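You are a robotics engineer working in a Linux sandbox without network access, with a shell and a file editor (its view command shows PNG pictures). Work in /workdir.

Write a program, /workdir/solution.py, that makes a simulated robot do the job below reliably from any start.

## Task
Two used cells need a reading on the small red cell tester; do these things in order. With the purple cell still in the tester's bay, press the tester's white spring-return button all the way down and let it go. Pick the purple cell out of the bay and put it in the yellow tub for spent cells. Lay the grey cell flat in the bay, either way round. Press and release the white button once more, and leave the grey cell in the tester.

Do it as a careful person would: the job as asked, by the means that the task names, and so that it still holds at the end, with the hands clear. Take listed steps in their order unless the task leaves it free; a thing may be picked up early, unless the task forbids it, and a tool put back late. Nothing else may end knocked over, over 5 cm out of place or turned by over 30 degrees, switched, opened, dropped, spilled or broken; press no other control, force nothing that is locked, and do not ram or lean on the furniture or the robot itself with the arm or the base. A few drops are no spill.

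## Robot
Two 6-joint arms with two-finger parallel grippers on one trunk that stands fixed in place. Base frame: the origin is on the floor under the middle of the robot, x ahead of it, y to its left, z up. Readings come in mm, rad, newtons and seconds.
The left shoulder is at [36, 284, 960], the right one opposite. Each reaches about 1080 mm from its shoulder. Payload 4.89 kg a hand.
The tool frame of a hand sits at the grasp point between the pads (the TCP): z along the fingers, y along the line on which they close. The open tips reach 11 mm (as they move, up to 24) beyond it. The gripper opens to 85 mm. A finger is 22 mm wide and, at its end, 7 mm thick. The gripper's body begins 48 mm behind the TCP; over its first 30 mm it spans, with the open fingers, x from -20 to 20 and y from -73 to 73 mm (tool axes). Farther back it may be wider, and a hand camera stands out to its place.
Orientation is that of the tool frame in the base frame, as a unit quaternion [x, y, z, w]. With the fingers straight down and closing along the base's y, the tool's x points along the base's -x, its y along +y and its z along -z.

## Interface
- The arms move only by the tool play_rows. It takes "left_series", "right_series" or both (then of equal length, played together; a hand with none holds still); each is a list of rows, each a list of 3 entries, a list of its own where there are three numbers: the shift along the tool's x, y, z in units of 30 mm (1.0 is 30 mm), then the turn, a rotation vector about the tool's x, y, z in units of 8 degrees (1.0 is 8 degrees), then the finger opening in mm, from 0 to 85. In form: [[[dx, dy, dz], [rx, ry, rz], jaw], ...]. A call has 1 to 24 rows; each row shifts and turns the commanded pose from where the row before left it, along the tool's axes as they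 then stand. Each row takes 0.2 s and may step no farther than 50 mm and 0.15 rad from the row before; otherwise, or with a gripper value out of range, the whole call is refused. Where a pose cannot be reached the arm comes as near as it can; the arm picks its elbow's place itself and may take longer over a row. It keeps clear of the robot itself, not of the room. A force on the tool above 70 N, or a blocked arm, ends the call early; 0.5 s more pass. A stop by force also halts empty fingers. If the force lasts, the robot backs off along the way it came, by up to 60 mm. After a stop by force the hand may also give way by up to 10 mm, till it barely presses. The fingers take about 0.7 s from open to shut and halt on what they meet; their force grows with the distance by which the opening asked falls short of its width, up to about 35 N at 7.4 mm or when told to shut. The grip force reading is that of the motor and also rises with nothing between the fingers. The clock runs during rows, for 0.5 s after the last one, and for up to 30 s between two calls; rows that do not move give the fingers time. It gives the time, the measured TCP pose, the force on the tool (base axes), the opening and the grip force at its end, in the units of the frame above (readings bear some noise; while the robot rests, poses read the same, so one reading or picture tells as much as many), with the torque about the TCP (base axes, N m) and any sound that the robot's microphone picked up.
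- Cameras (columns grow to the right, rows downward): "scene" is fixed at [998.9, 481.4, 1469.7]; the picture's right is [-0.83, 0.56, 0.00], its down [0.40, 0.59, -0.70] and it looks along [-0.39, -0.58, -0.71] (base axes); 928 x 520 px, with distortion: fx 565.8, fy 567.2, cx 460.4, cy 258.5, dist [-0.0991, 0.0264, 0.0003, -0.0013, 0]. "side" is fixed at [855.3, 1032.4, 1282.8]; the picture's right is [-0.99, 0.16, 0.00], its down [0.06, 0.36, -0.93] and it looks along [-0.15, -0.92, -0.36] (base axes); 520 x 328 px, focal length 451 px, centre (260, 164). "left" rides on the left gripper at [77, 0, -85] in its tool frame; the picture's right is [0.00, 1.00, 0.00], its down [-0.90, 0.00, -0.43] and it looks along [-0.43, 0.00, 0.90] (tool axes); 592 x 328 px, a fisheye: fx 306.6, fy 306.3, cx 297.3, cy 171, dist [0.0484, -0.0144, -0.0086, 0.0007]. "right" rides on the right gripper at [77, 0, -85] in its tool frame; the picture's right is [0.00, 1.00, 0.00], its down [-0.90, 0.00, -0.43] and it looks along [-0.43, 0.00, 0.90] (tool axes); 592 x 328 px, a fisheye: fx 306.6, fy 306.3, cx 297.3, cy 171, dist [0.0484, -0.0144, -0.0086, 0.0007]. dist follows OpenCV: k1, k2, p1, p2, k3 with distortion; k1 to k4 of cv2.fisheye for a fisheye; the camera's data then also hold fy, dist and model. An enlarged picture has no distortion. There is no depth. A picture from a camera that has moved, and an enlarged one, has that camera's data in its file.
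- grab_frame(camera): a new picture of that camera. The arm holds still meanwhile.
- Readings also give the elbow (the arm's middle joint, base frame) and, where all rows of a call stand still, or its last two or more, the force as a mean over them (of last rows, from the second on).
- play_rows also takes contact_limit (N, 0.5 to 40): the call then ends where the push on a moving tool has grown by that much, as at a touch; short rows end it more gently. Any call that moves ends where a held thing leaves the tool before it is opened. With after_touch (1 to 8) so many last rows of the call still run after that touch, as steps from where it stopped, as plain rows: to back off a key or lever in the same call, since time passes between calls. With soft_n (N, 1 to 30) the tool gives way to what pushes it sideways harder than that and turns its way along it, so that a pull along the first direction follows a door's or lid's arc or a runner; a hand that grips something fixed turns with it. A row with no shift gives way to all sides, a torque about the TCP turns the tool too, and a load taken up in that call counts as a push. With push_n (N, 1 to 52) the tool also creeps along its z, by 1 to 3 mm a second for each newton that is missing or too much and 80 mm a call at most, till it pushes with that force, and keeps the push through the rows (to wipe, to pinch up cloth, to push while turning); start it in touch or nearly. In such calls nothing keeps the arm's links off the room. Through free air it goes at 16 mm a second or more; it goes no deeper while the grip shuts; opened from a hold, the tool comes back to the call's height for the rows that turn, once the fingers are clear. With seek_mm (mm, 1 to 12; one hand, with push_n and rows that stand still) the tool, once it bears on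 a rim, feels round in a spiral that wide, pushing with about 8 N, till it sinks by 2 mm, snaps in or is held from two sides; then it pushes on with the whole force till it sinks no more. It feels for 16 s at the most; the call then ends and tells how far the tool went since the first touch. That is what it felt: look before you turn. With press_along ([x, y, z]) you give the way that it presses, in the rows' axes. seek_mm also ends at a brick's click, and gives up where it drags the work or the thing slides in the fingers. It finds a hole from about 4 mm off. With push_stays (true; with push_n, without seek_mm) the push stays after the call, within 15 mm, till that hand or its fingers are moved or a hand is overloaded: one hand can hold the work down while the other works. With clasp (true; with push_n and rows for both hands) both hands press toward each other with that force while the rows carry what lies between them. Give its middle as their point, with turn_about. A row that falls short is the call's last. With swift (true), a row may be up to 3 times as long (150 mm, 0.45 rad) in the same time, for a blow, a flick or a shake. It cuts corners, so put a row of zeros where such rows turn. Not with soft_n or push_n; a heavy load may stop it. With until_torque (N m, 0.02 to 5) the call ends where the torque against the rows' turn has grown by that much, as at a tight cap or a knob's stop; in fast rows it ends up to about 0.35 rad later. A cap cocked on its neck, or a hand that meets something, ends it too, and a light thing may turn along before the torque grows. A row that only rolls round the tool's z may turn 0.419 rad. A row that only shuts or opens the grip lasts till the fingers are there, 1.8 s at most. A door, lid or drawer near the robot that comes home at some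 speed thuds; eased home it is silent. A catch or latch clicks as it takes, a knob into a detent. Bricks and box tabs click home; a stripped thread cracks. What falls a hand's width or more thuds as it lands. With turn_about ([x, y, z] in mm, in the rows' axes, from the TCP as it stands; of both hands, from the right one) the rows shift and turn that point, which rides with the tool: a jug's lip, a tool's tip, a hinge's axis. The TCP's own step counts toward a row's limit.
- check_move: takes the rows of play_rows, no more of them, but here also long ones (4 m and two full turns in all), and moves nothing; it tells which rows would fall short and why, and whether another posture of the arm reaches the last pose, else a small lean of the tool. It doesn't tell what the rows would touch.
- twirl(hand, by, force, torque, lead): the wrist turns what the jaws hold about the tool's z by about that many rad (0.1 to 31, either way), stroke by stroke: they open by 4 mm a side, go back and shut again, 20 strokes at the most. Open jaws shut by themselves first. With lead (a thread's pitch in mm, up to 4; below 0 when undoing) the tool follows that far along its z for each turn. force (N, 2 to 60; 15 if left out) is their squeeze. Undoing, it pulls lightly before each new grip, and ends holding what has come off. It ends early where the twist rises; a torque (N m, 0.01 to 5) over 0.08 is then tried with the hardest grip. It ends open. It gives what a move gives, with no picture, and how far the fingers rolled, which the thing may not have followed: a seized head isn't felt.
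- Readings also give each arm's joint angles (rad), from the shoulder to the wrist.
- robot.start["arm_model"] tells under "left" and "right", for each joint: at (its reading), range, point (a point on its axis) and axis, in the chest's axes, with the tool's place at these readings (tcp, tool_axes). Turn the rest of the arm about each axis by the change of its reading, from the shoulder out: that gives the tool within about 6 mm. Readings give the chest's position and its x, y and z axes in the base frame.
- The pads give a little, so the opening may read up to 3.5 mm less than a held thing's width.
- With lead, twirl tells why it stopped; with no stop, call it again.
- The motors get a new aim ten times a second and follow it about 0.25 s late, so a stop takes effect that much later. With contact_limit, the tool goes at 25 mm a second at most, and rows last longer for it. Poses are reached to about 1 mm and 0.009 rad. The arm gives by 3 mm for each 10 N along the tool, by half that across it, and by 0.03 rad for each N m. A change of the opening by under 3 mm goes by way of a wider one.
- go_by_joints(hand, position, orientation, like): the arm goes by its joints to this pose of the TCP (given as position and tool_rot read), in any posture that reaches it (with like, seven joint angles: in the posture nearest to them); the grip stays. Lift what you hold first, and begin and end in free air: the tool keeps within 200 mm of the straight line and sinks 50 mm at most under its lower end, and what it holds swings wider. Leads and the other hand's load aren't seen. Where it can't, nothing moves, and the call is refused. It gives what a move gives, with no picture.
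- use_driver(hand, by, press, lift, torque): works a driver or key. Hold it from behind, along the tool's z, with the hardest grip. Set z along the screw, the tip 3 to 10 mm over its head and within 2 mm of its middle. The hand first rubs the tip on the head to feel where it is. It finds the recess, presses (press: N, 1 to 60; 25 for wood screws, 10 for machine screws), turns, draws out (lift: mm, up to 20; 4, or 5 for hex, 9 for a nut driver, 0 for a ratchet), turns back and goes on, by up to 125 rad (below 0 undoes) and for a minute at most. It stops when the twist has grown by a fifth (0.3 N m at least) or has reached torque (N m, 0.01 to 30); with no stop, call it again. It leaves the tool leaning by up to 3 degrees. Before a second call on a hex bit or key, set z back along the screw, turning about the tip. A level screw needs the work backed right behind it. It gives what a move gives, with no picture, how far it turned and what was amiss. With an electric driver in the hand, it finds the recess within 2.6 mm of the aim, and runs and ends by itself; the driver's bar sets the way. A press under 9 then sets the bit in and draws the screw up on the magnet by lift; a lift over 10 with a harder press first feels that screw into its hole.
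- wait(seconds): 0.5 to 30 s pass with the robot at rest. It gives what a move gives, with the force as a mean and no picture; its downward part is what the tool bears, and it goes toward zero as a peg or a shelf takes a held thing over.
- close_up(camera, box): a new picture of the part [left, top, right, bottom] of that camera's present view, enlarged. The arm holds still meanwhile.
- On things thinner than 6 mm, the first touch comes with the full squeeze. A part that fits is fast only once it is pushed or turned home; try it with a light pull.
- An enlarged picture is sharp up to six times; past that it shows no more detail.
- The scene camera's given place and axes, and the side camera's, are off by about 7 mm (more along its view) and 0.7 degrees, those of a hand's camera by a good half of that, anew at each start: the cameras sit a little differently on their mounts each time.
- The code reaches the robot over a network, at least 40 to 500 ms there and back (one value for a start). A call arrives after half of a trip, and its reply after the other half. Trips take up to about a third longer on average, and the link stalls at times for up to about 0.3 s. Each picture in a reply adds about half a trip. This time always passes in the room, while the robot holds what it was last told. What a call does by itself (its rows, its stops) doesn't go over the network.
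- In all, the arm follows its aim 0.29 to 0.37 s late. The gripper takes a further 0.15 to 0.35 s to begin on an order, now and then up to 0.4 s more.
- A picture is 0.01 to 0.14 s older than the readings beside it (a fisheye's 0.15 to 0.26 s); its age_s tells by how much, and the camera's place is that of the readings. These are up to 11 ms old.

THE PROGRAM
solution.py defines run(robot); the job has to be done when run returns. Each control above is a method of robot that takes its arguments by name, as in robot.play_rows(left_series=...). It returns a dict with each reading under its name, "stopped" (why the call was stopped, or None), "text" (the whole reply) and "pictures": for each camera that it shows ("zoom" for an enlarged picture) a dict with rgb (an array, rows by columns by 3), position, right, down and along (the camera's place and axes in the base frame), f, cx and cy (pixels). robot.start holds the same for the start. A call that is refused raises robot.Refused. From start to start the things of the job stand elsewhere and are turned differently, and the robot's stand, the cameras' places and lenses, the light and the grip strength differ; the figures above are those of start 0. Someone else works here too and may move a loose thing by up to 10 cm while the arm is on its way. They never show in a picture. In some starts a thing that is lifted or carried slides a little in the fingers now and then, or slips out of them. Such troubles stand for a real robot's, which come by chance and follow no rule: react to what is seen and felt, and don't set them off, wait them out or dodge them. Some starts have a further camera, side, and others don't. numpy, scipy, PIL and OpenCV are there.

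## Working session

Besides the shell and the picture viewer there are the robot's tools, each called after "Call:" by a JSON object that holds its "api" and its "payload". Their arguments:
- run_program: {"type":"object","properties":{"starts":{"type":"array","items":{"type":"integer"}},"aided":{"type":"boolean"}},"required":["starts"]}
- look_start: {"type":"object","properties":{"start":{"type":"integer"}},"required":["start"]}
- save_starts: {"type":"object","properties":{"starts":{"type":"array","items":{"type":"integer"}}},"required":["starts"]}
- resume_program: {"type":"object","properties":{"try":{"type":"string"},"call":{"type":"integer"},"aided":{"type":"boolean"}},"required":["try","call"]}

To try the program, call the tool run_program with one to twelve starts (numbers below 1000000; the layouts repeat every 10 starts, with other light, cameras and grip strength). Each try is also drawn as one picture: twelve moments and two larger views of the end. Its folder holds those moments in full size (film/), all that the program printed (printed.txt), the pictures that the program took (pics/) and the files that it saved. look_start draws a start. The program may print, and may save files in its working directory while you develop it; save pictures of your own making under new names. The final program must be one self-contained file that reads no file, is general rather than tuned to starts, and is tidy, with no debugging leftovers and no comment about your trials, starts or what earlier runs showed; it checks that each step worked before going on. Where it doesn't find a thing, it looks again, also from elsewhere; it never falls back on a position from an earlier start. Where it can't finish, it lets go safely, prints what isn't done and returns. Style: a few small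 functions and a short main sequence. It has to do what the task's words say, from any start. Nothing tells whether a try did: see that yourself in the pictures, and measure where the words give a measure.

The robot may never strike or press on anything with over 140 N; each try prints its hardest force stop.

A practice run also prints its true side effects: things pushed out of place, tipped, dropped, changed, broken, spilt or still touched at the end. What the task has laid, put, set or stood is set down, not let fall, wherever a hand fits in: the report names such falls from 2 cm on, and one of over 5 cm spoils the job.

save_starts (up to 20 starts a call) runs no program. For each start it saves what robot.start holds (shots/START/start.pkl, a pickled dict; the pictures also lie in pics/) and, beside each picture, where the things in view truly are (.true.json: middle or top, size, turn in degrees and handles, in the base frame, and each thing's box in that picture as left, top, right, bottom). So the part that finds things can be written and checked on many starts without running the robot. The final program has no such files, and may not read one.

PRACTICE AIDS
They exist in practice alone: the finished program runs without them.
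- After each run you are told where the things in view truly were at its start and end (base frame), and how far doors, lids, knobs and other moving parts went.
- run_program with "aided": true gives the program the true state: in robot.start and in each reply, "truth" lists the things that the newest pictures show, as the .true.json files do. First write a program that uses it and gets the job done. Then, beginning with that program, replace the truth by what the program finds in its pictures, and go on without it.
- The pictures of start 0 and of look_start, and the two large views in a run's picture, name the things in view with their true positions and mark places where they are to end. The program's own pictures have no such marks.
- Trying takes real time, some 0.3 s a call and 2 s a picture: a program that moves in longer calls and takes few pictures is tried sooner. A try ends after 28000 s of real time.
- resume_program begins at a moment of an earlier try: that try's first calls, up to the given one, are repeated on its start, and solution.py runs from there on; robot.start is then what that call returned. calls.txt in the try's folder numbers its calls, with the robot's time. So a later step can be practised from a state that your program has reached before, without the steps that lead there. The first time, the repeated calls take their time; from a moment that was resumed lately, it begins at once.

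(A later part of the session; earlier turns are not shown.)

View /workdir/pics/a.png

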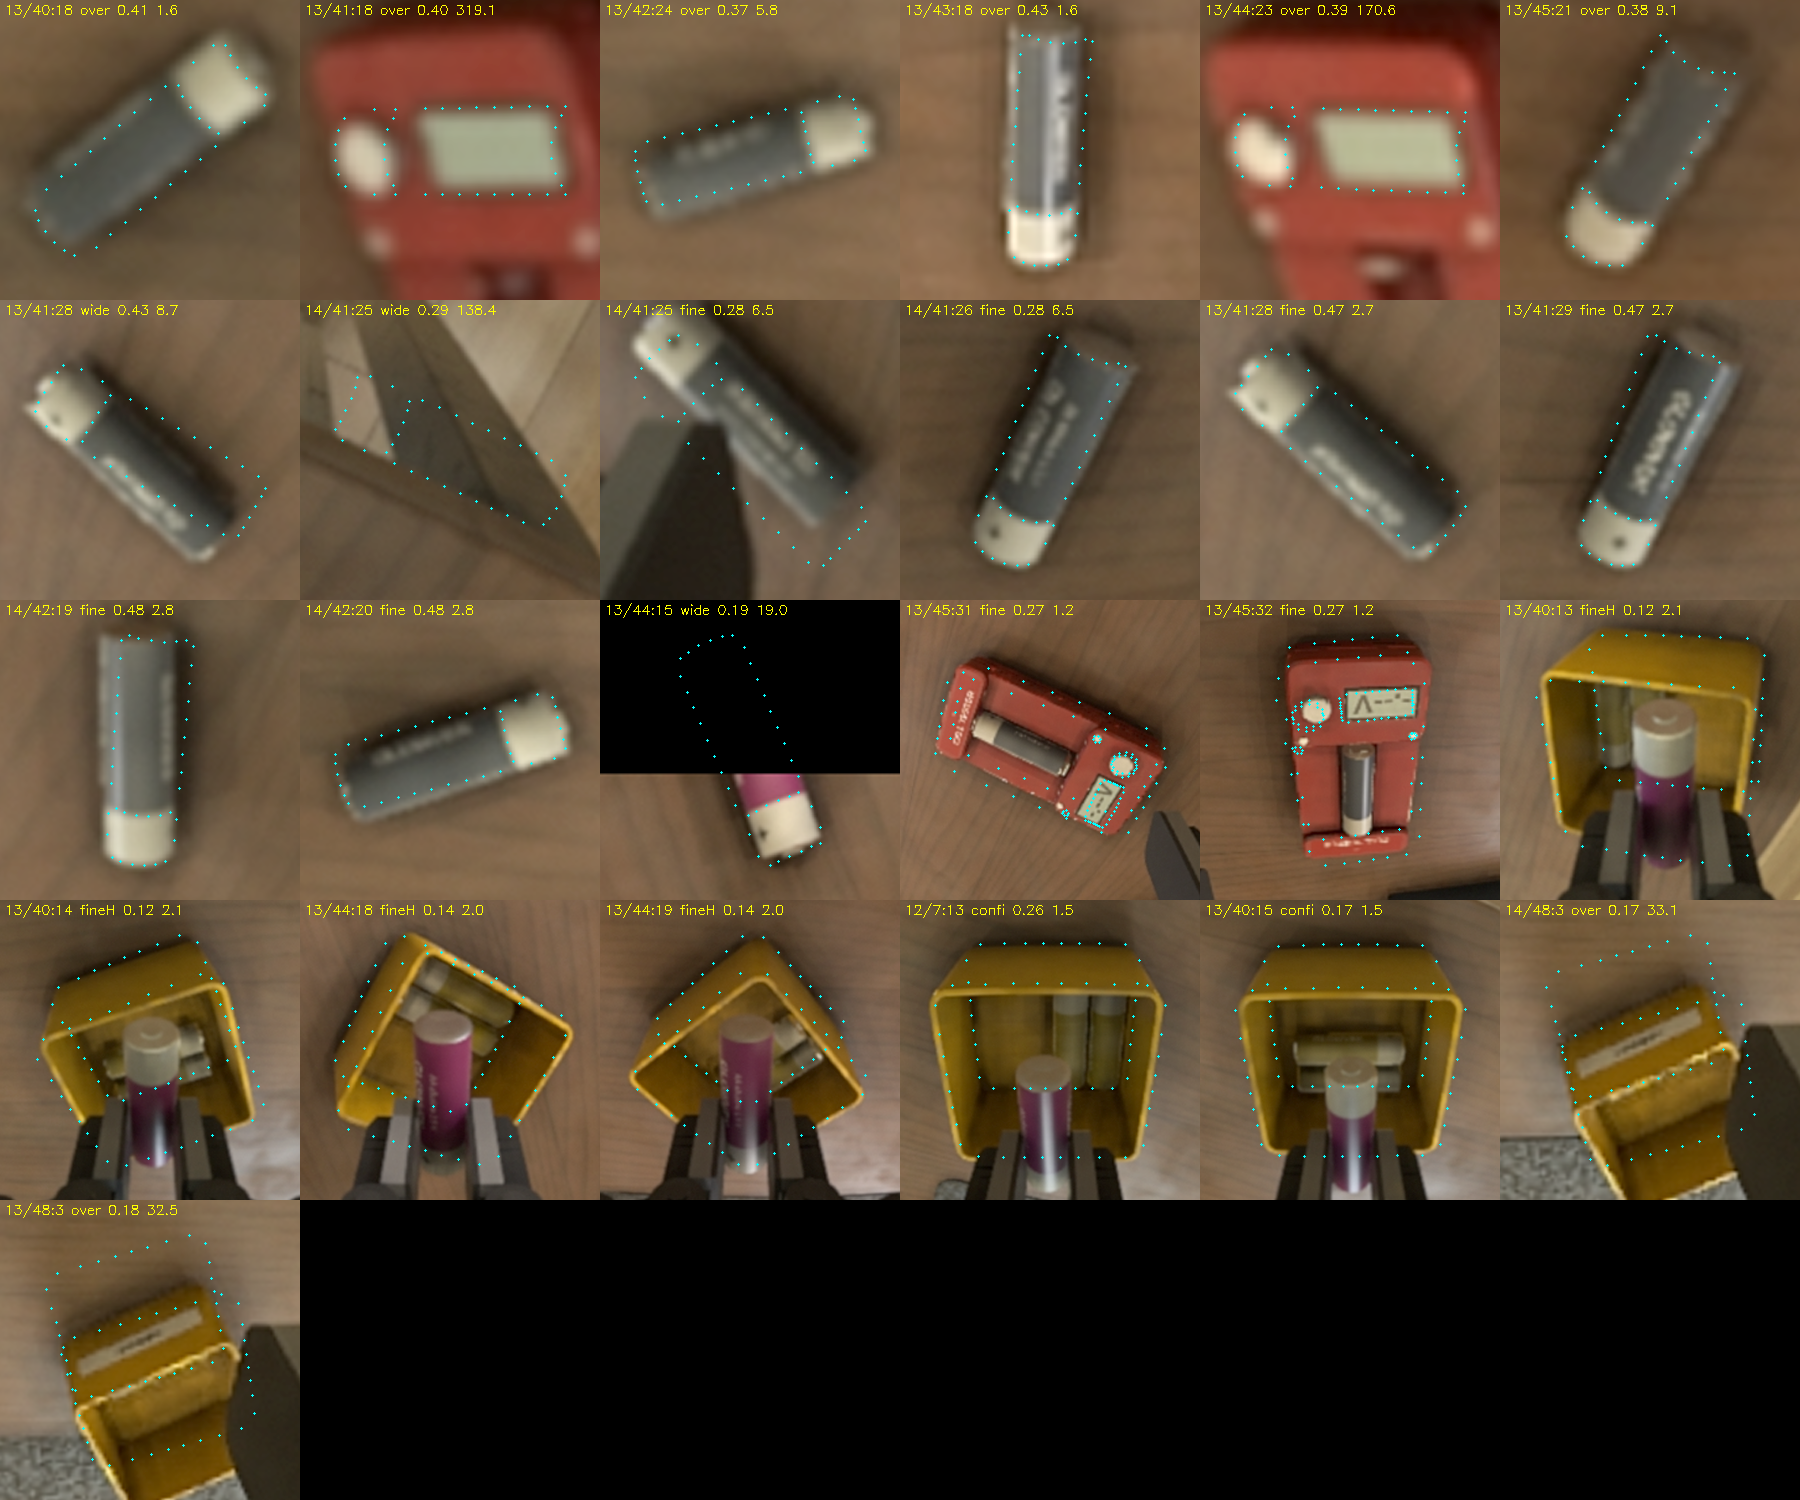

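```bash
cd /workdir; ls; ls src; cat src/a_geo.py; cat src/b_vis.py
```

```text
X.pkl
aided.py
dev.py
dump.py
exp0.py
kin.py
lib0.py
m1.py
m2.py
m3.py
pics
reach.py
replay.pkl
replay.py
runs
sheet.py
sheet2.py
shots
show.py
solution.py
src
start0
a_geo.py
b_vis.py
build.sh
c_job.py
harness.py
"""Take a reading of the purple cell, bin it, load the grey cell into the tester and take its reading.

Lengths are in mm. The pose of a thing is [x, y, z, yaw, pitch] in the base frame.
"""
import itertools

import cv2
import numpy as np
from scipy.spatial.transform import Rotation

TESTER, TUB, PURPLE, GREY = 'tester', 'tub', 'purple cell', 'grey cell'
UP = np.array([0., 0., 1.])
BENCH_HEIGHT = 750.             # first guess only; it is measured on the tester
CARRY_HEIGHT = 70.              # of the fingertips over the bench
CELL_RADIUS = 7.1
BUTTON = np.array([-49., -17., 27.])    # in the tester's frame: x along the bay, away from the spring leaf
SEAT = np.array([0., 0., 19.])          # the middle of a cell that lies flat in the bay
CAMERA = np.array([77., 0., -84.5])     # in the tool frame
CAMERA_AXES = np.array([[0., 1., 0.], [-0.9028, 0., -0.4301], [-0.4301, 0., 0.9028]]).T


class Setback(Exception):
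    """A step did not work out and has to be tried afresh."""


def heading(yaw):
    return np.array([np.cos(yaw), np.sin(yaw), 0.])


def wrap(angle):
    return (angle + np.pi) % (2 * np.pi) - np.pi


def axes(poses):
    """The rotation matrix of each pose."""
    angles = np.asarray(poses)[..., 3:5] * [1, -1]
    return Rotation.from_euler('ZY', angles).as_matrix()


def point_on(pose, local):
    return pose[:3] + axes(pose) @ local


def attitude(yaw, lean=0., bank=0.):
    """Fingers down and closing across yaw, their tips leaning towards yaw and banked to its left."""
    return Rotation.from_euler('ZXY', [yaw, bank, np.pi - lean]).as_matrix()


def to_swing_twist(R):
    axis = np.cross(-UP, R[:, 2])
    sine = np.linalg.norm(axis)
    swing = axis * np.arctan2(sine, -R[2, 2]) / max(sine, 1e-9)
    y = Rotation.from_rotvec(-swing).apply(R[:, 1])
    return np.array([swing[0], swing[1], np.arctan2(-y[0], y[1])])


def from_swing_twist(angles):
    return Rotation.from_rotvec([angles[0], angles[1], 0.]).as_matrix() @ attitude(angles[2])


def nib(R):
    """From the TCP to the middle of the fingertips' lowest edge."""
    return R @ [11 * np.clip(-R[2, 0] / 0.05, -1, 1), 0., 24.2]


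# Colour contrasts, as weights on a difference of log RGB.
REDDER = np.array([2.5, -2.5, 0.])
YELLOWER = np.array([0.6, 1.0, -1.6])
PURPLER = np.array([1.0, -4.0, 3.0])
GREYER = np.array([-4.5, 0., 2.5])
LIGHTER = np.array([0., 1.0, 1.0])


def outline(centre, size, corner, count, contrast):
    """Edges round a level rectangle with rounded corners. An edge is [point, outward normal, contrast]."""
    angles = (np.arange(count) + 0.5) * 2 * np.pi / count
    rays = np.c_[np.cos(angles), np.sin(angles)]
    points = rays / np.abs(rays).max(axis=1, keepdims=True) * size / 2
    cores = np.clip(points, corner - np.array(size) / 2, np.array(size) / 2 - corner)
    normals = (points - cores) / np.linalg.norm(points - cores, axis=1, keepdims=True)
    return [[centre + np.r_[core + corner * normal, 0], np.r_[normal, 0], contrast] for core, normal in zip(cores, normals)]


def cell_edges(body):
    """A cell along x, with its light cap ahead and z towards the camera."""
    arc = [CELL_RADIUS * np.array([np.sin(angle), np.cos(angle)]) for angle in np.linspace(-0.9, 0.9, 6)]
    sides = [[[x, side * CELL_RADIUS, 0], [0, side, 0], body if x < 12 else LIGHTER]
             for x in np.r_[np.linspace(-22, 9, 9), 16, 21] for side in (-1, 1)]
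    rings = [[[x, y, z], [way, 0, 0], contrast] for y, z in arc
             for x, way, contrast in ((-24.5, -1, body), (12.5, -1, LIGHTER), (12.5, -1, -body), (24., 1, LIGHTER))]
    return sides + rings


class Model:
    """How a thing looks: its edges, and points on it whose log(R/G) and log(B/G) lie within known bounds."""

    def __init__(self, edges, patch, low, high, least_score):
        self.points, self.normals, self.contrasts = np.array(edges, np.float32).transpose(1, 0, 2)
        self.patch = np.array(patch, np.float32)
        self.low, self.high, self.least_score = np.array(low), np.array(high), least_score


CELL_BODY = list(itertools.product((-18, -6, 6), (-4, 0, 4), [6]))
MODELS = {
    TESTER: Model(outline([-12, 0, 21], [112, 56], 7, 24, REDDER) + outline([-12, 0, 2], [112, 56], 7, 24, REDDER)
                  + outline([-49, 9, 23.8], [12, 27], 0.5, 32, LIGHTER)
                  + outline(BUTTON, [11.4, 11.4], 5.7, 12, -REDDER) + outline(BUTTON - 3 * UP, [11.4, 11.4], 5.7, 12, -REDDER)
                  + outline([-33, 23, 23.7], [3.2, 3.2], 1.6, 6, LIGHTER) + outline([-33, -23, 23.7], [3.2, 3.2], 1.6, 6, LIGHTER),
                  list(itertools.product((-62, -36, -15, 15, 39), (-15, 15), [22])), [0.55, -0.5], [3, 0.3], 0.3),
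    TUB: Model(outline([0, 0, 50], [74, 74], 6, 32, YELLOWER) + outline([0, 0, 1], [74, 74], 6, 32, YELLOWER),
               list(itertools.product((-30, 0, 30), (-30, 30), [48])), [0, -4], [0.6, -0.8], 0.2),
    PURPLE: Model(cell_edges(PURPLER), CELL_BODY, [0.25, 0], [2, 1], 0.3),
    GREY: Model(cell_edges(GREYER), CELL_BODY, [-0.2, -0.35], [0.25, 0.2], 0.3),
}


class Picture:
    """A camera's picture, in which points of the room can be looked up."""

    def __init__(self, data, position=None, frame=None, opening=None):
        self.data = data
        self.position = np.array(data['position']) if position is None else position
        self.frame = np.array([data['right'], data['down'], data['along']]).T if frame is None else frame
        self.tones = np.log(cv2.GaussianBlur(np.float32(data['rgb']), (0, 0), 0.7) + 8)
        if opening is not None:     # blank out the hand's own fingers
            self.tones[205:, np.abs(np.arange(self.tones.shape[1]) - data['cx']) > opening - 10] = np.nan

    def colours(self, points):
        """Log RGB at an N x M array of points; NaN where they are out of sight."""
        data, lens = self.data, self.data['dist']
        x, y, z = np.moveaxis(np.float32(points - self.position) @ np.float32(self.frame), -1, 0)
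        radius = np.hypot(x, y) + 1e-6
        angle = np.minimum(np.arctan2(radius, z), 1.2)
        bent, terms = (angle, lens[::-1]) if data['model'] == 'fisheye' else (np.tan(angle), lens[1::-1])
        scale = bent * np.polyval(np.float32([*terms, 1]), bent ** 2) / radius
        return cv2.remap(self.tones, np.float32(data['cx'] + data['f'] * x * scale), np.float32(data['cy'] + data['fy'] * y * scale),
                         cv2.INTER_LINEAR, borderValue=[np.nan] * 3)

    def likeness(self, name, poses, gap):
        """How well each pose fits the picture (up to 1), comparing colours this far to both sides of each edge."""
        model, R = MODELS[name], axes(poses)
        if name in (PURPLE, GREY):
            side = np.cross(self.position - poses[:, :3], R[:, :, 0])
            side /= np.linalg.norm(side, axis=1, keepdims=True)
            R = np.stack([R[:, :, 0], side, np.cross(R[:, :, 0], side)], axis=2)
        inner, outer, patch = (self.colours(poses[:, None, :3] + local @ R.transpose(0, 2, 1)) for local in
                               (model.points - gap * model.normals, model.points + gap * model.normals, model.patch))
        edges = np.tanh(((inner - outer) * model.contrasts).sum(axis=2))
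        seen = np.maximum(np.isfinite(edges).sum(axis=1), 0.7 * edges.shape[1])
        return np.nansum(edges, axis=1) / seen * np.minimum(1.5 * model.matches(patch).mean(axis=1), 1)


def matches(self, colours):
    tint = colours[..., ::2] - colours[..., 1:2]
    return ((tint > self.low) & (tint < self.high)).all(axis=-1)
Model.matches = matches


def locate(name, pictures, guess, spread):
    """The pose within guess +- spread that fits the pictures best, by a narrowing random search; None if none fits."""
    random, spread = np.random.default_rng(0), np.array(spread, float)
    count = int(np.clip(spread[0] * spread[1], 600, 90000))
    poses = guess + spread * random.uniform(-1, 1, (count, 5))
    for gap in np.geomspace(5, 0.8, 16):
        scores = np.concatenate([np.mean([picture.likeness(name, part, gap) for picture in pictures], axis=0)
                                 for part in np.array_split(poses, len(poses) // 5000 + 1)])
        best = poses[np.argsort(-scores)[:int(10 * gap) + 12]]
        first, second, third = best[random.integers(len(best), size=(3, 600))]
        jitter = random.normal(size=(600, 5)) * [1, 1, 1, 0.03, 0.03] * gap ** 2 / 6
        mixed = (second - third) * random.choice([0, 0.6], size=(600, 1))
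        poses = np.clip(np.r_[best, first + mixed + jitter], guess - spread, guess + spread)
    locate.note = '%.2f' % scores.max(); locate.score = scores.max(); locate.best = best[0]
    return best[0] if scores.max() > MODELS[name].least_score else None
```

```bash
cd /workdir; cat src/c_job.py; cat src/harness.py; cat src/build.sh
```

```text
class Hand:
    """One arm with its gripper and camera. Targets are given for the nib, the fingertips' lowest edge."""

    def __init__(self, robot, side):
        self.robot, self.side = robot, side
        self.sign = 1 if side == 'right' else -1
        self.base = np.array(robot.start['chest position']) + robot.start['arm_model'][side]['point'][0]
        self.jaw = 85.
        self.holding = False
        self.mount_error = None
        self.note(robot.start)
        self.home = self.nib

    def note(self, reply):
        self.R = Rotation.from_quat(reply[f'{self.side}_tool_rot']).as_matrix()
        self.tcp = np.array(reply[f'{self.side}_position'])
        self.nib = self.tcp + nib(self.R)
        self.opening = reply[f'{self.side}_opening']
        self.force = np.array(reply.get(f'{self.side}_mean force', reply[f'{self.side}_contact_force']))
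        self.stopped, self.heard = reply['stopped'], str(reply.get('heard'))

    def slack(self, point, R):
        """How much farther the arm could stretch with the nib at this point."""
        wrist = point - nib(R) - 242 * R[:, 2] - self.base
        aside = np.arcsin(134 / max(np.hypot(*wrist[:2]), 134))
        normal = heading(np.arctan2(wrist[1], wrist[0]) + np.pi / 2 - self.sign * aside)
        link = np.cross(R[:, 2], normal)
        return 817 - np.linalg.norm(wrist - 100 * link / np.linalg.norm(link) - 134 * self.sign * normal)

    def reaches(self, point, R):
        return abs(to_swing_twist(R)[2]) < 2.45 and min(self.slack(point + h * UP, R) for h in (0, 35)) > 12

    def bearing(self, point):
        return np.arctan2(point[1] - self.base[1], point[0] - self.base[0])

    def play(self, steps, **options):
        """Run (shift, turn) steps in tool axes, then let the arm settle."""
        rows = [[(shift / 30).tolist(), (np.degrees(turn) / 8).tolist(), self.jaw] for shift, turn in steps]
        rows += [[[0, 0, 0], [0, 0, 0], self.jaw]] * 3
        for first in range(0, len(rows), 24):
            self.note(self.robot.play_rows(**{f'{self.side}_series': rows[first:first + 24]}, **options))
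            if self.holding and self.opening < 10:
                self.holding = False
                raise Setback('the cell slipped out of the fingers')
            if self.stopped and not options:
                raise Setback(self.stopped)
            if self.stopped:
                break

    def move(self, point, R=None, step=30., **options):
        start, end = to_swing_twist(self.R), to_swing_twist(self.R if R is None else R)
        way = point - nib(from_swing_twist(end)) - self.tcp
        count = int(max(np.linalg.norm(way) / step, np.linalg.norm(end - start) / min(0.12, step / 50))) + 1
        turns = [from_swing_twist(angles) for angles in np.linspace(start, end, count + 1)]
        self.play([(A.T @ way / count, Rotation.from_matrix(A.T @ B).as_rotvec())
                   for A, B in zip(turns, turns[1:])], **options)

    def nudge(self, way):
        """Shift the arm's aim, keeping whatever load it is under."""
        self.play([(self.R.T @ way / 4, np.zeros(3))] * 4)

    def feel(self, point, force, step=1.5):
        """Go slowly towards a point until something pushes back."""
        self.move(point, step=step, contact_limit=force)

    def grip(self, jaw):
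        self.jaw, self.holding = jaw, False
        self.play([])

    def over(self, point, height, R=None, step=30.):
        """Go over a point at this height, or as near to that as the arm reaches."""
        R = self.R if R is None else R
        point = np.array([point[0], point[1], height])
        while self.slack(point, R) < 8:
            point = point - 3 * heading(self.bearing(point))
        self.move(point, R, step)

    def picture(self):
        data = self.robot.grab_frame(camera=self.side)['pictures'][self.side]
        mount = CAMERA if self.mount_error is None else CAMERA + self.mount_error
        return Picture(data, self.tcp + self.R @ mount, self.R @ CAMERA_AXES)

    def view(self, target, floor, twist, tilt, distance=200.):
        """Aim the camera at a point, leaning out or standing off farther where the reach or the floor demand it."""
        across = heading(self.bearing(target) - np.pi / 2)
        options = itertools.product(range(0, 300, 10), range(0, 43 - tilt, 3))
        for farther, steeper in sorted(options, key=lambda option: option[0] + 3 * option[1]):
            R = from_swing_twist(np.radians([*((tilt + steeper) * across[:2]), twist]))
            point = target[:3] + nib(R) - R @ (CAMERA + (distance + farther) * CAMERA_AXES[:, 2])
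            if point[2] > floor and self.slack(point, R) > 15:
                self.move(point, R)
                return self.picture()
        raise Setback('a place to look from is out of reach')


class Job:
    def __init__(self, robot):
        self.robot = robot
        self.hands = [Hand(robot, 'left'), Hand(robot, 'right')]
        self.hand = self.hands[0]
        self.bench = BENCH_HEIGHT
        self.places = {}

    # Finding things

    def view(self, pose, twist, tilt, distance=200.):
        if not self.hand.holding:
            self.hand.jaw = 85.
        target = np.array([pose[0], pose[1], self.bench + 20])
        return self.hand.view(target, self.bench + CARRY_HEIGHT, twist * self.hand.sign, tilt, distance)

    def overviews(self):
        yield Picture(self.robot.grab_frame(camera='scene')['pictures']['scene'])
        for x, y, twist in ((880, 250, 0), (880, -50, 0), (950, 100, 90), (850, 350, -90)):
            yield self.view([x, -y * self.hand.sign], twist, 0, 360.)

    def sightings(self, name):
        """Rough poses of a thing: where it was last, then what views of the whole bench suggest."""
        if name in self.places:
            yield self.places.pop(name)
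        for picture in self.overviews():
            middle = np.array([880., 0., self.bench + (CELL_RADIUS if name in (PURPLE, GREY) else 0), 0., 0.])
            pose = locate(name, [picture], middle, [220, 520, 0, np.pi, 0])
            if pose is not None:
                yield pose

    def find(self, name):
        """The exact pose of a thing, from close views on different sides."""
        for pose in self.sightings(name):
            first = self.view(pose, 110, 15)
            self.places[name] = pose = locate(name, [first], pose, [130, 130, 0, np.pi, 0])
            if pose is not None and name == TESTER and self.hand.mount_error is None:
                pose = self.calibrate(pose, first)
            elif pose is not None:
                free = [10, 10, 25, 0.3, 0.4] if name in (PURPLE, GREY) else [5, 5, 0, 0.1, 0]
                pose = locate(name, [first, self.view(pose, 0, 5)], pose, free)
            if pose is not None:
                self.places[name] = pose
                return pose
            del self.places[name]
        raise Setback(f'the {name} is nowhere to be seen')

    def calibrate(self, tester, first):
        """Find the camera's mounting error and the bench's height: all views must show the tester at one place."""
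        pictures = [first, self.view(tester, 0, 5), self.view(tester, -110, 30)]
        poses = [locate(TESTER, [picture], tester, [25, 25, 25, 0.1, 0]) for picture in pictures]
        if any(pose is None for pose in poses):
            return None
        system = np.vstack([np.c_[np.eye(3), -picture.frame @ CAMERA_AXES.T] for picture in pictures])
        seen = np.concatenate([pose[:3] for pose in poses])
        solution = np.linalg.lstsq(system, seen, rcond=None)[0]
        if np.abs(system @ solution - seen).max() > 2:
            return None
        self.bench, self.hand.mount_error = solution[2], solution[3:]
        return np.r_[solution[:3], poses[1][3:]]

    def confirm(self, name):
        """Make sure, from right above it, that a thing is still where it was found."""
        if locate(name, [self.hand.picture()], self.places[name], [2.5, 2.5, 1.5, 0.05, 0]) is None:
            raise Setback(f'the {name} is no longer where it was')

    # Moving

    def rise(self, step=10.):
        if self.hand.nib[2] < self.bench + CARRY_HEIGHT - 5:
            self.hand.over(self.hand.nib, self.bench + CARRY_HEIGHT, step=step)

    def hover(self, point, R, gap):
        self.hand.over(point, self.bench + CARRY_HEIGHT, R)
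        self.hand.move(point + gap * UP, R, step=10.)

    def park(self):
        self.rise()
        self.hand.jaw = 85.
        self.hand.move(self.hand.home, attitude(0.))

    def take_hand(self, *names):
        """Bring out the hand that reaches these things best, with its camera calibrated."""
        for name in names:
            self.places[name] = next(self.sightings(name), None)
            if self.places[name] is None:
                del self.places[name]
                raise Setback(f'the {name} is nowhere to be seen')
        best = max(self.hands, key=lambda hand: min(hand.slack(self.places[name][:3], attitude(0.)) for name in names))
        if best is not self.hand:
            self.park()
            self.hand = best
        if self.hand.mount_error is None:
            self.find(TESTER)

    def first_reachable(self, point, yaws, leans, banks=(0,)):
        """The most upright (yaw, lean, bank) of these that reaches the point. Leans and banks are in degrees."""
        def awkwardness(angles):
            return abs(angles[1]) + 2.5 * abs(angles[2]) + 0.01 * abs(angles[0])
        options = itertools.product(wrap(np.array(yaws)), np.radians(leans), np.radians(banks))
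        for angles in sorted(options, key=awkwardness):
            if self.hand.reaches(point, attitude(*angles)):
                return angles
        raise Setback('the place is out of reach')

    # The steps of the job

    def press_button(self):
        hand = self.hand
        tester = self.find(TESTER)
        button = point_on(tester, BUTTON)
        R = attitude(*self.first_reachable(button, [tester[3], hand.bearing(button)], range(10, 46, 5)))
        hand.jaw = 0.
        self.hover(button, R, 35)
        self.confirm(TESTER)
        hand.move(button + 5 * UP, R, step=10.)
        hand.feel(button - 9 * UP, 6, step=1.2)
        clicked = 'click' in hand.heard
        self.rise()
        if not clicked:
            raise Setback('the button did not click')

    def pick(self, name, cell, least_lean=10, ahead=0.):
        """Grip a cell across its middle and lift it. Gives the lean of the grip."""
        hand = self.hand
        yaw, lean, bank = self.first_reachable(cell[:3], [cell[3], cell[3] + np.pi], range(least_lean, 46, 5), range(-30, 31, 5))
        R, down = attitude(yaw, lean, bank), attitude(yaw, 0., bank)[:, 2]
        point = cell[:3] + (6 if name == GREY else 8) * down + ahead * heading(yaw)
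        hand.jaw = 24.
        self.hover(point - 22 * down, R, 15)
        self.confirm(name)
        hand.move(point - 18 * down, R, step=10.)
        hand.feel(point, 3, step=2.)
        if hand.nib[2] > cell[2] - 1:
            raise Setback(f'the fingers did not get round the {name}')
        hand.grip(0.)
        if not 11 < hand.opening < 17:
            hand.grip(26.)
            raise Setback(f'the fingers missed the {name}')
        hand.holding = True
        self.source = point, R
        self.lean = lean
        self.rise()

    def drop_in_tub(self, tub):
        hand = self.hand
        point = point_on(tub, [0, 0, 14])
        leans = range(round(np.degrees(self.lean)) - 10, 41, 5)
        R = attitude(*self.first_reachable(point, tub[3] + np.arange(4) * np.pi / 2, leans, range(-10, 11, 5)))
        self.hover(point, R, CARRY_HEIGHT - 14)
        self.confirm(TUB)
        hand.feel(point, 2, step=3.)
        if hand.nib[2] > point[2] + 14:
            raise Setback('the cell did not get into the tub')
        hand.grip(22.)
        self.rise()

    def bin_purple(self):
        if not self.hand.holding:
            self.take_hand(TESTER, TUB)
            self.places.setdefault(PURPLE, np.r_[point_on(self.places[TESTER], SEAT + 4 * UP), 0., 0.])
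            self.pick(PURPLE, self.find(PURPLE), 25, -3.)
        self.drop_in_tub(self.find(TUB))
        picture = self.view(self.places[TUB], 110, 10)
        locate(PURPLE, [picture], self.places[TUB], [0] * 5)

    def slide_home(self, along):
        """Bear down on the tilted cell, which pins the tester, and draw it against the leaf till its raised end drops in."""
        hand = self.hand
        for _ in range(8):
            if hand.force[2] > 9:
                break
            hand.nudge(-2.5 * UP)
        against_leaf = 0
        for _ in range(12):
            hand.nudge(-2 * along - np.clip((10 - hand.force[2]) / 2, 0, 1.5) * UP)
            against_leaf += hand.force @ along > 0.5 * hand.force[2]
            if against_leaf > 2 or against_leaf and hand.nib[2] < self.bench + 19.5:
                break

    def load_grey(self):
        hand = self.hand
        if not hand.holding:
            self.take_hand(TESTER, GREY)
            hand = self.hand
            tester = self.places[TESTER]
            bay_lean = self.first_reachable(point_on(tester, SEAT + [15, 0, 2]), [tester[3]], range(10, 46, 2))[1]
            self.pick(GREY, self.find(GREY), max(10, round(np.degrees(bay_lean)) - 17), 10.)
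        else:
            self.find(TESTER)
        tester = self.places[TESTER]
        along = heading(tester[3])
        point = point_on(tester, SEAT + [16, 0, 5])
        least = min(round(np.degrees(self.lean)) + 17, 45)
        R = attitude(*self.first_reachable(point, [tester[3]], range(least, 46, 2), (0, -5, 5)))
        self.hover(point, R, 20)
        self.confirm(TESTER)
        hand.feel(point - 4 * UP, 3)
        self.slide_home(along)
        hand.grip(24.)
        hand.move(hand.nib + 28 * UP, R, step=10.)
        hand.grip(0.)
        hand.feel(point_on(tester, SEAT + [10, 0, -3]), 12)
        self.rise()
        self.places[GREY] = np.r_[point_on(tester, SEAT), tester[3:]]
        self.find(GREY)

    def first_press(self):
        self.take_hand(TESTER, TUB)
        self.press_button()


def run(robot):
    job = Job(robot)
    for step in (job.first_press, job.bin_purple, job.load_grey, job.press_button):
        for _ in range(5):
            try:
                step()
                break
            except Setback as setback:
                print(f'{step.__name__}: {setback}')
                job.rise()
        else:
            print('not done')
            break
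    job.park()


# ======================= development harness =======================
import pickle, sys, inspect
np.set_printoptions(suppress=True, linewidth=200)
LOG, TRUTH = [], {}
import builtins
TRACE = open('trace.txt', 'w')
def print(*a, **k):
    builtins.print(*a, file=TRACE, flush=True)
    if sys._getframe(1).f_code.co_name not in ('dev_play', 'locate', 'grab_frame'): builtins.print(*a)
NAMES = {'cell tester bay': TESTER, 'used purple alkaline cell': PURPLE, 'used grey alkaline cell': GREY, 'spent cell tub': TUB}
def true_poses(things):
    out = {}
    for t in things or []:
        n = NAMES.get(t['name'])
        if n in (TESTER, TUB) and 'top' in t:
            out[n] = np.array([*t['top'][:2], t['top'][2] - (12 if n == TESTER else 2), wrap(np.radians(t['yaw'] + (90 if n == TESTER else 0))), 0.])
        elif n in (PURPLE, GREY):
            out[n] = np.array([*t['centre'], np.radians(t['yaw']), np.radians(t['tilt'])])
    return out
def fmt(p): return 'None' if p is None else '[%.1f %.1f %.1f %.0f %.0f]' % (*p[:3], *np.degrees(p[3:]))
def callers(): return '<'.join(f.function for f in inspect.stack(0)[2:9] if f.function not in ('run', '_run', '<module>', 'play', 'move', 'dev_play', 'picture', 'grab_frame', 'view', '<listcomp>', 'main', 'attempt', '_run_code', '_run_module_as_main'))
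class Spy:
    def __init__(self, robot): self._r = robot; self.start = robot.start; self.Refused = robot.Refused
    def __getattr__(self, k): return getattr(self._r, k)
    def grab_frame(self, camera):
        r = self._r.grab_frame(camera=camera)
        d = r['pictures'][camera]; d['truth'] = true_poses(r.get('truth')); d['tag'] = callers(); d['n'] = len(LOG); d['camera'] = camera
        d['hands'] = {h.side: dict(tcp=h.tcp, R=h.R, opening=h.opening, holding=h.holding, mount=h.mount_error) for h in HANDS}
        LOG.append(d)
        for n, p in d['truth'].items():
            if n in TRUTH and (np.abs(TRUTH[n][:3] - p[:3]).max() > 1.5 or abs(TRUTH[n][4] - p[4]) > 0.03): print('      truth:', n, fmt(p), 'pic', d['n'])
            TRUTH[n] = p
        return r
HANDS = []
_init, _play, _run = Hand.__init__, Hand.play, run
def dev_init(self, *a): _init(self, *a); HANDS.append(self)
def dev_play(self, steps, **o):
    try: _play(self, steps, **o)
    finally: print(f"{self.clock:6.1f} {self.side[0]} {callers():34s}", self.nib.round(1), 'F', self.force.round(1), 'w', self.opening, (self.stopped or '')[:150 if not o else 18], self.heard.replace('None', ''))
_note = Hand.note
def dev_note(self, r): _note(self, r); self.clock = r['clock']
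Hand.__init__, Hand.play, Hand.note = dev_init, dev_play, dev_note
_locate = locate
CALLS = []
def locate(name, pictures, guess, spread, *a, **k):
    t = pictures[-1].data['truth'].get(name)
    if USE_TRUTH:
        pose = t if pictures[-1].data['camera'] != 'scene' else None
        if t is not None and np.any(np.abs(t[:2] - guess[:2]) > np.array(spread[:2]) + 1): pose = None
    else:
        pose = _locate(name, pictures, guess, spread, *a, **k)
    CALLS.append(dict(name=name, pics=[p.data['n'] for p in pictures], cams=[(p.position, p.frame) for p in pictures], guess=guess, spread=spread, pose=pose, truth=t, tag=callers()))
    print(f"    locate {name} {[p.data['n'] for p in pictures]} {callers()}", fmt(pose), 'truth', fmt(t), getattr(_locate, 'note', ''))
    return pose
def run(robot):
    try: _run(Spy(robot))
    finally:
        pickle.dump(dict(pics=LOG, calls=CALLS), open('log.pkl', 'wb'))
#!/bin/bash
# usage: build.sh final | dev | truth
cd /workdir/src
cat a_geo.py b_vis.py c_job.py > ../solution.py
if [ "$1" != final ]; then cat harness.py >> ../solution.py; [ "$1" = truth ] && echo "USE_TRUTH = True" >> ../solution.py || echo "USE_TRUTH = False" >> ../solution.py; fi
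python3 -c "import ast;ast.parse(open('../solution.py').read())"
```

```bash
cd /workdir; cat dev.py replay.py show.py sheet2.py
```

```text
import pickle,glob,numpy as np,cv2,sys
np.set_printoptions(suppress=True,linewidth=200)
exec(open('/workdir/src/a_geo.py').read())
def load(pat):
    for f in sorted(glob.glob(f'/workdir/runs/{pat}/log.pkl')):
        yield f.split('/')[-2], pickle.load(open(f,'rb'))
exec(open('/workdir/src/b_vis.py').read())
import time
def fmt(p): return 'None' if p is None else '[%.1f %.1f %.1f %.1f %.1f]' % (*p[:3], *np.degrees(p[3:]))
def mk(d, mount=None):
    if d['camera']=='scene': return Picture(d)
    h=d['hands'][d['camera']]
    return Picture(d,h['tcp']+h['R']@(CAMERA+(0 if mount is None else mount)),h['R']@CAMERA_AXES,h['opening'])
def px(pic,P):
    d=pic.data;x,y,z=((P-pic.position)@pic.frame).T;r=np.hypot(x,y);a=np.arctan2(r,z)
    b,t=(a,d['dist'][::-1]) if d['model']=='fisheye' else (np.tan(a),d['dist'][1::-1])
    s=b*np.polyval([*t,1],b*b)/r
    return np.c_[d['cx']+d['f']*x*s,d['cy']+d['fy']*y*s]
def overlay(pic,name,pose,half=None,out=400):
    m=MODELS[name];R=axes(pose)
    if name in(PURPLE,GREY):
        s=np.cross(pic.position-pose[:3],R[:,0]);s/=np.linalg.norm(s);R=np.c_[R[:,0],s,np.cross(R[:,0],s)]
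    q=px(pic,pose[:3]+m.points@R.T);c=(q.max(0)+q.min(0))/2;half=half or np.ptp(q,axis=0).max()*0.65
    k=out/2/half;M=np.array([[k,0,out/2-k*c[0]],[0,k,out/2-k*c[1]]])
    im=cv2.warpAffine(pic.data['rgb'],M,(out,out),flags=cv2.INTER_CUBIC)
    for u in q*k+M[:,2]: cv2.circle(im,tuple(np.round(u).astype(int)),1,(0,255,255),-1)
    return im
from dev import *
from multiprocessing import Pool
def calib(pics, guess):
    poses=[];sc=[]
    for p in pics:
        locate(TESTER,[p],guess,[25,25,25,.1,0]);poses.append(locate.best);sc.append(locate.score)
    A=np.vstack([np.c_[np.eye(3),-p.frame@CAMERA_AXES.T] for p in pics]);b=np.concatenate([q[:3] for q in poses])
    W=np.eye(9)
    if WEIGHT:
        from scipy.linalg import block_diag
        W=block_diag(*[np.diag([1,1,WEIGHT])@p.frame.T for p in pics])
    x=np.linalg.lstsq(W@A,W@b,rcond=None)[0]
    return x,np.abs(W@(A@x-b)).max(),poses
WEIGHT=0.3
def one(f):
    L=pickle.load(open(f,'rb'));name=f.split('/')[-2];out=[];mount={}
    cal=[c for c in L['calls'] if c['tag'].startswith('calibrate')]
    for i in range(0,len(cal)-2,3):
        ds=[L['pics'][c['pics'][0]] for c in cal[i:i+3]];t=cal[i]['truth']
        x,res,poses=calib([mk(d) for d in ds],t);mount[ds[0]['camera']]=x[3:]
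        out.append(dict(run=name,kind='calib',name=TESTER,err=np.r_[x[:3]-t[:3],np.degrees(np.mean([q[3] for q in poses])-t[3])],score=res,mount=x[3:],pics=[d['n'] for d in ds]))
    if CAL_ONLY: return out
    for c in L['calls']:
        if c['tag'].startswith('calibrate') or not any(c['spread']):continue
        ds=[L['pics'][i] for i in c['pics']];cam=ds[0]['camera']
        if cam=='scene' or (ONLY and c['name'] not in ONLY): continue
        pics=[mk(d,mount.get(cam) if d['hands'][cam]['mount'] is not None else None) for d in ds]
        sp=np.array(c['spread'],float);g=c['guess'].copy()
        if c['name'] in(PURPLE,GREY):
            g[4]=0
            if sp[0]>100 and g[2]>800: g[2]=757
        locate(c['name'],pics,g,sp);t=c['truth'];b=locate.best
        kind='confirm' if sp[0]<3 else 'fine' if sp[0]<30 else 'wide' if sp[0]<200 else 'over'
        if ds[0]['hands'][cam]['holding']: kind+='H'
        inside=t is not None and np.all(np.abs(t[:2]-g[:2])<=sp[:2]+1)
        err=np.full(4,np.nan)
        if t is not None:
            per=np.pi/2 if c['name']==TUB else 2*np.pi
            err=np.r_[b[:3]-t[:3],np.degrees((b[3]-t[3]+per/2)%per-per/2)]
        out.append(dict(run=name,kind=kind if inside else kind+'-absent',name=c['name'],err=err,score=locate.score,pics=c['pics'],best=b,mount=mount.get(cam),truth=t))
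    return out
CAL_ONLY='cal' in sys.argv; ONLY=[n for n in (TESTER,TUB,PURPLE,GREY) if n.split()[0] in sys.argv]
if __name__=='__main__':
    files=sorted(sum([glob.glob(f'/workdir/runs/{p}/log.pkl') for p in sys.argv[1].split(',')],[]))
    R=sum(Pool(2).map(one,files,1),[]);pickle.dump(R,open('replay.pkl','wb'))
    for key in sorted({(r['name'],r['kind']) for r in R}):
        Q=[r for r in R if (r['name'],r['kind'])==key];E=np.array([r['err'] for r in Q]);S=np.array([r['score'] for r in Q])
        if 'absent' in key[1]: print(f'{key[0]:11s} {key[1]:14s} n={len(Q):3d} score max {S.max():.2f}');continue
        print(f'{key[0]:11s} {key[1]:14s} n={len(Q):3d} score {S.min():.2f} {np.median(S):.2f} {S.max():.2f} mean',E.mean(0).round(1),'sd',E.std(0).round(1),'max',np.abs(E).max(0).round(1))
from dev import *
from sheet2 import grid
R=pickle.load(open('replay.pkl','rb'));C={}
def pics(run):
    if run not in C:
        if len(C)>6: C.clear()
        C[run]=pickle.load(open(f'runs/{run}/log.pkl','rb'))['pics']
    return C[run]
def show(Q,cols=6,w=300,half=None):
    ims=[];lab=[]
    for r in Q:
        for n in r['pics']:
            d=pics(r['run'])[n];cam=d['camera']
            p=mk(d,r['mount'] if cam!='scene' and d['hands'][cam]['mount'] is not None else None)
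            ims.append(overlay(p,r['name'],r['best'],out=w,half=half));lab.append(f"{r['run'][1:3]}/{r['run'][9:]}:{n} {r['kind'][:5]} {r['score']:.2f} {np.abs(r['err'][:3]).max():.1f}")
    grid(ims,cols=cols,w=w,labels=lab)
import pickle,sys,cv2,numpy as np
def grid(ims,out='pics/a.png',cols=4,w=470,labels=None,gamma=0.8):
    T=[];h=int(round(w*ims[0].shape[0]/ims[0].shape[1]))
    for k,im in enumerate(ims):
        t=(255*(cv2.resize(im,(w,h),interpolation=cv2.INTER_AREA if w<im.shape[1] else cv2.INTER_CUBIC)/255.)**gamma).astype(np.uint8).copy()
        if labels: cv2.putText(t,str(labels[k]),(4,14),0,0.45,(255,255,0))
        T.append(t)
    while len(T)%cols:T.append(T[0]*0)
    cv2.imwrite(out,np.vstack([np.hstack(T[i:i+cols]) for i in range(0,len(T),cols)])[...,::-1])
if __name__=='__main__':
    L=pickle.load(open(sys.argv[1]+'/log.pkl','rb'))['pics']
    if sys.argv[2:]: L=[L[int(i)] for i in sys.argv[2:]]
    grid([l['rgb'] for l in L],labels=[f"{l['n']} {l['tag'][:40]}" for l in L],cols=4 if len(L)>6 else 3 if len(L)>4 else 2,w=470 if len(L)>6 else 592 if len(L)>4 else 800)
```

```bash
cd /workdir; ls runs | tail -30; python3 sheet2.py runs/013_start43
```

```text
002_start0
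003_start0
004_start0
005_start0
006_start3
007_start3
008_start0
008_start3
009_start0
010_start3
012_start7
013_start40
013_start41
013_start42
013_start43
013_start44
013_start45
013_start46
013_start47
013_start48
013_start49
014_start41
014_start42
014_start44
014_start45
014_start48
```

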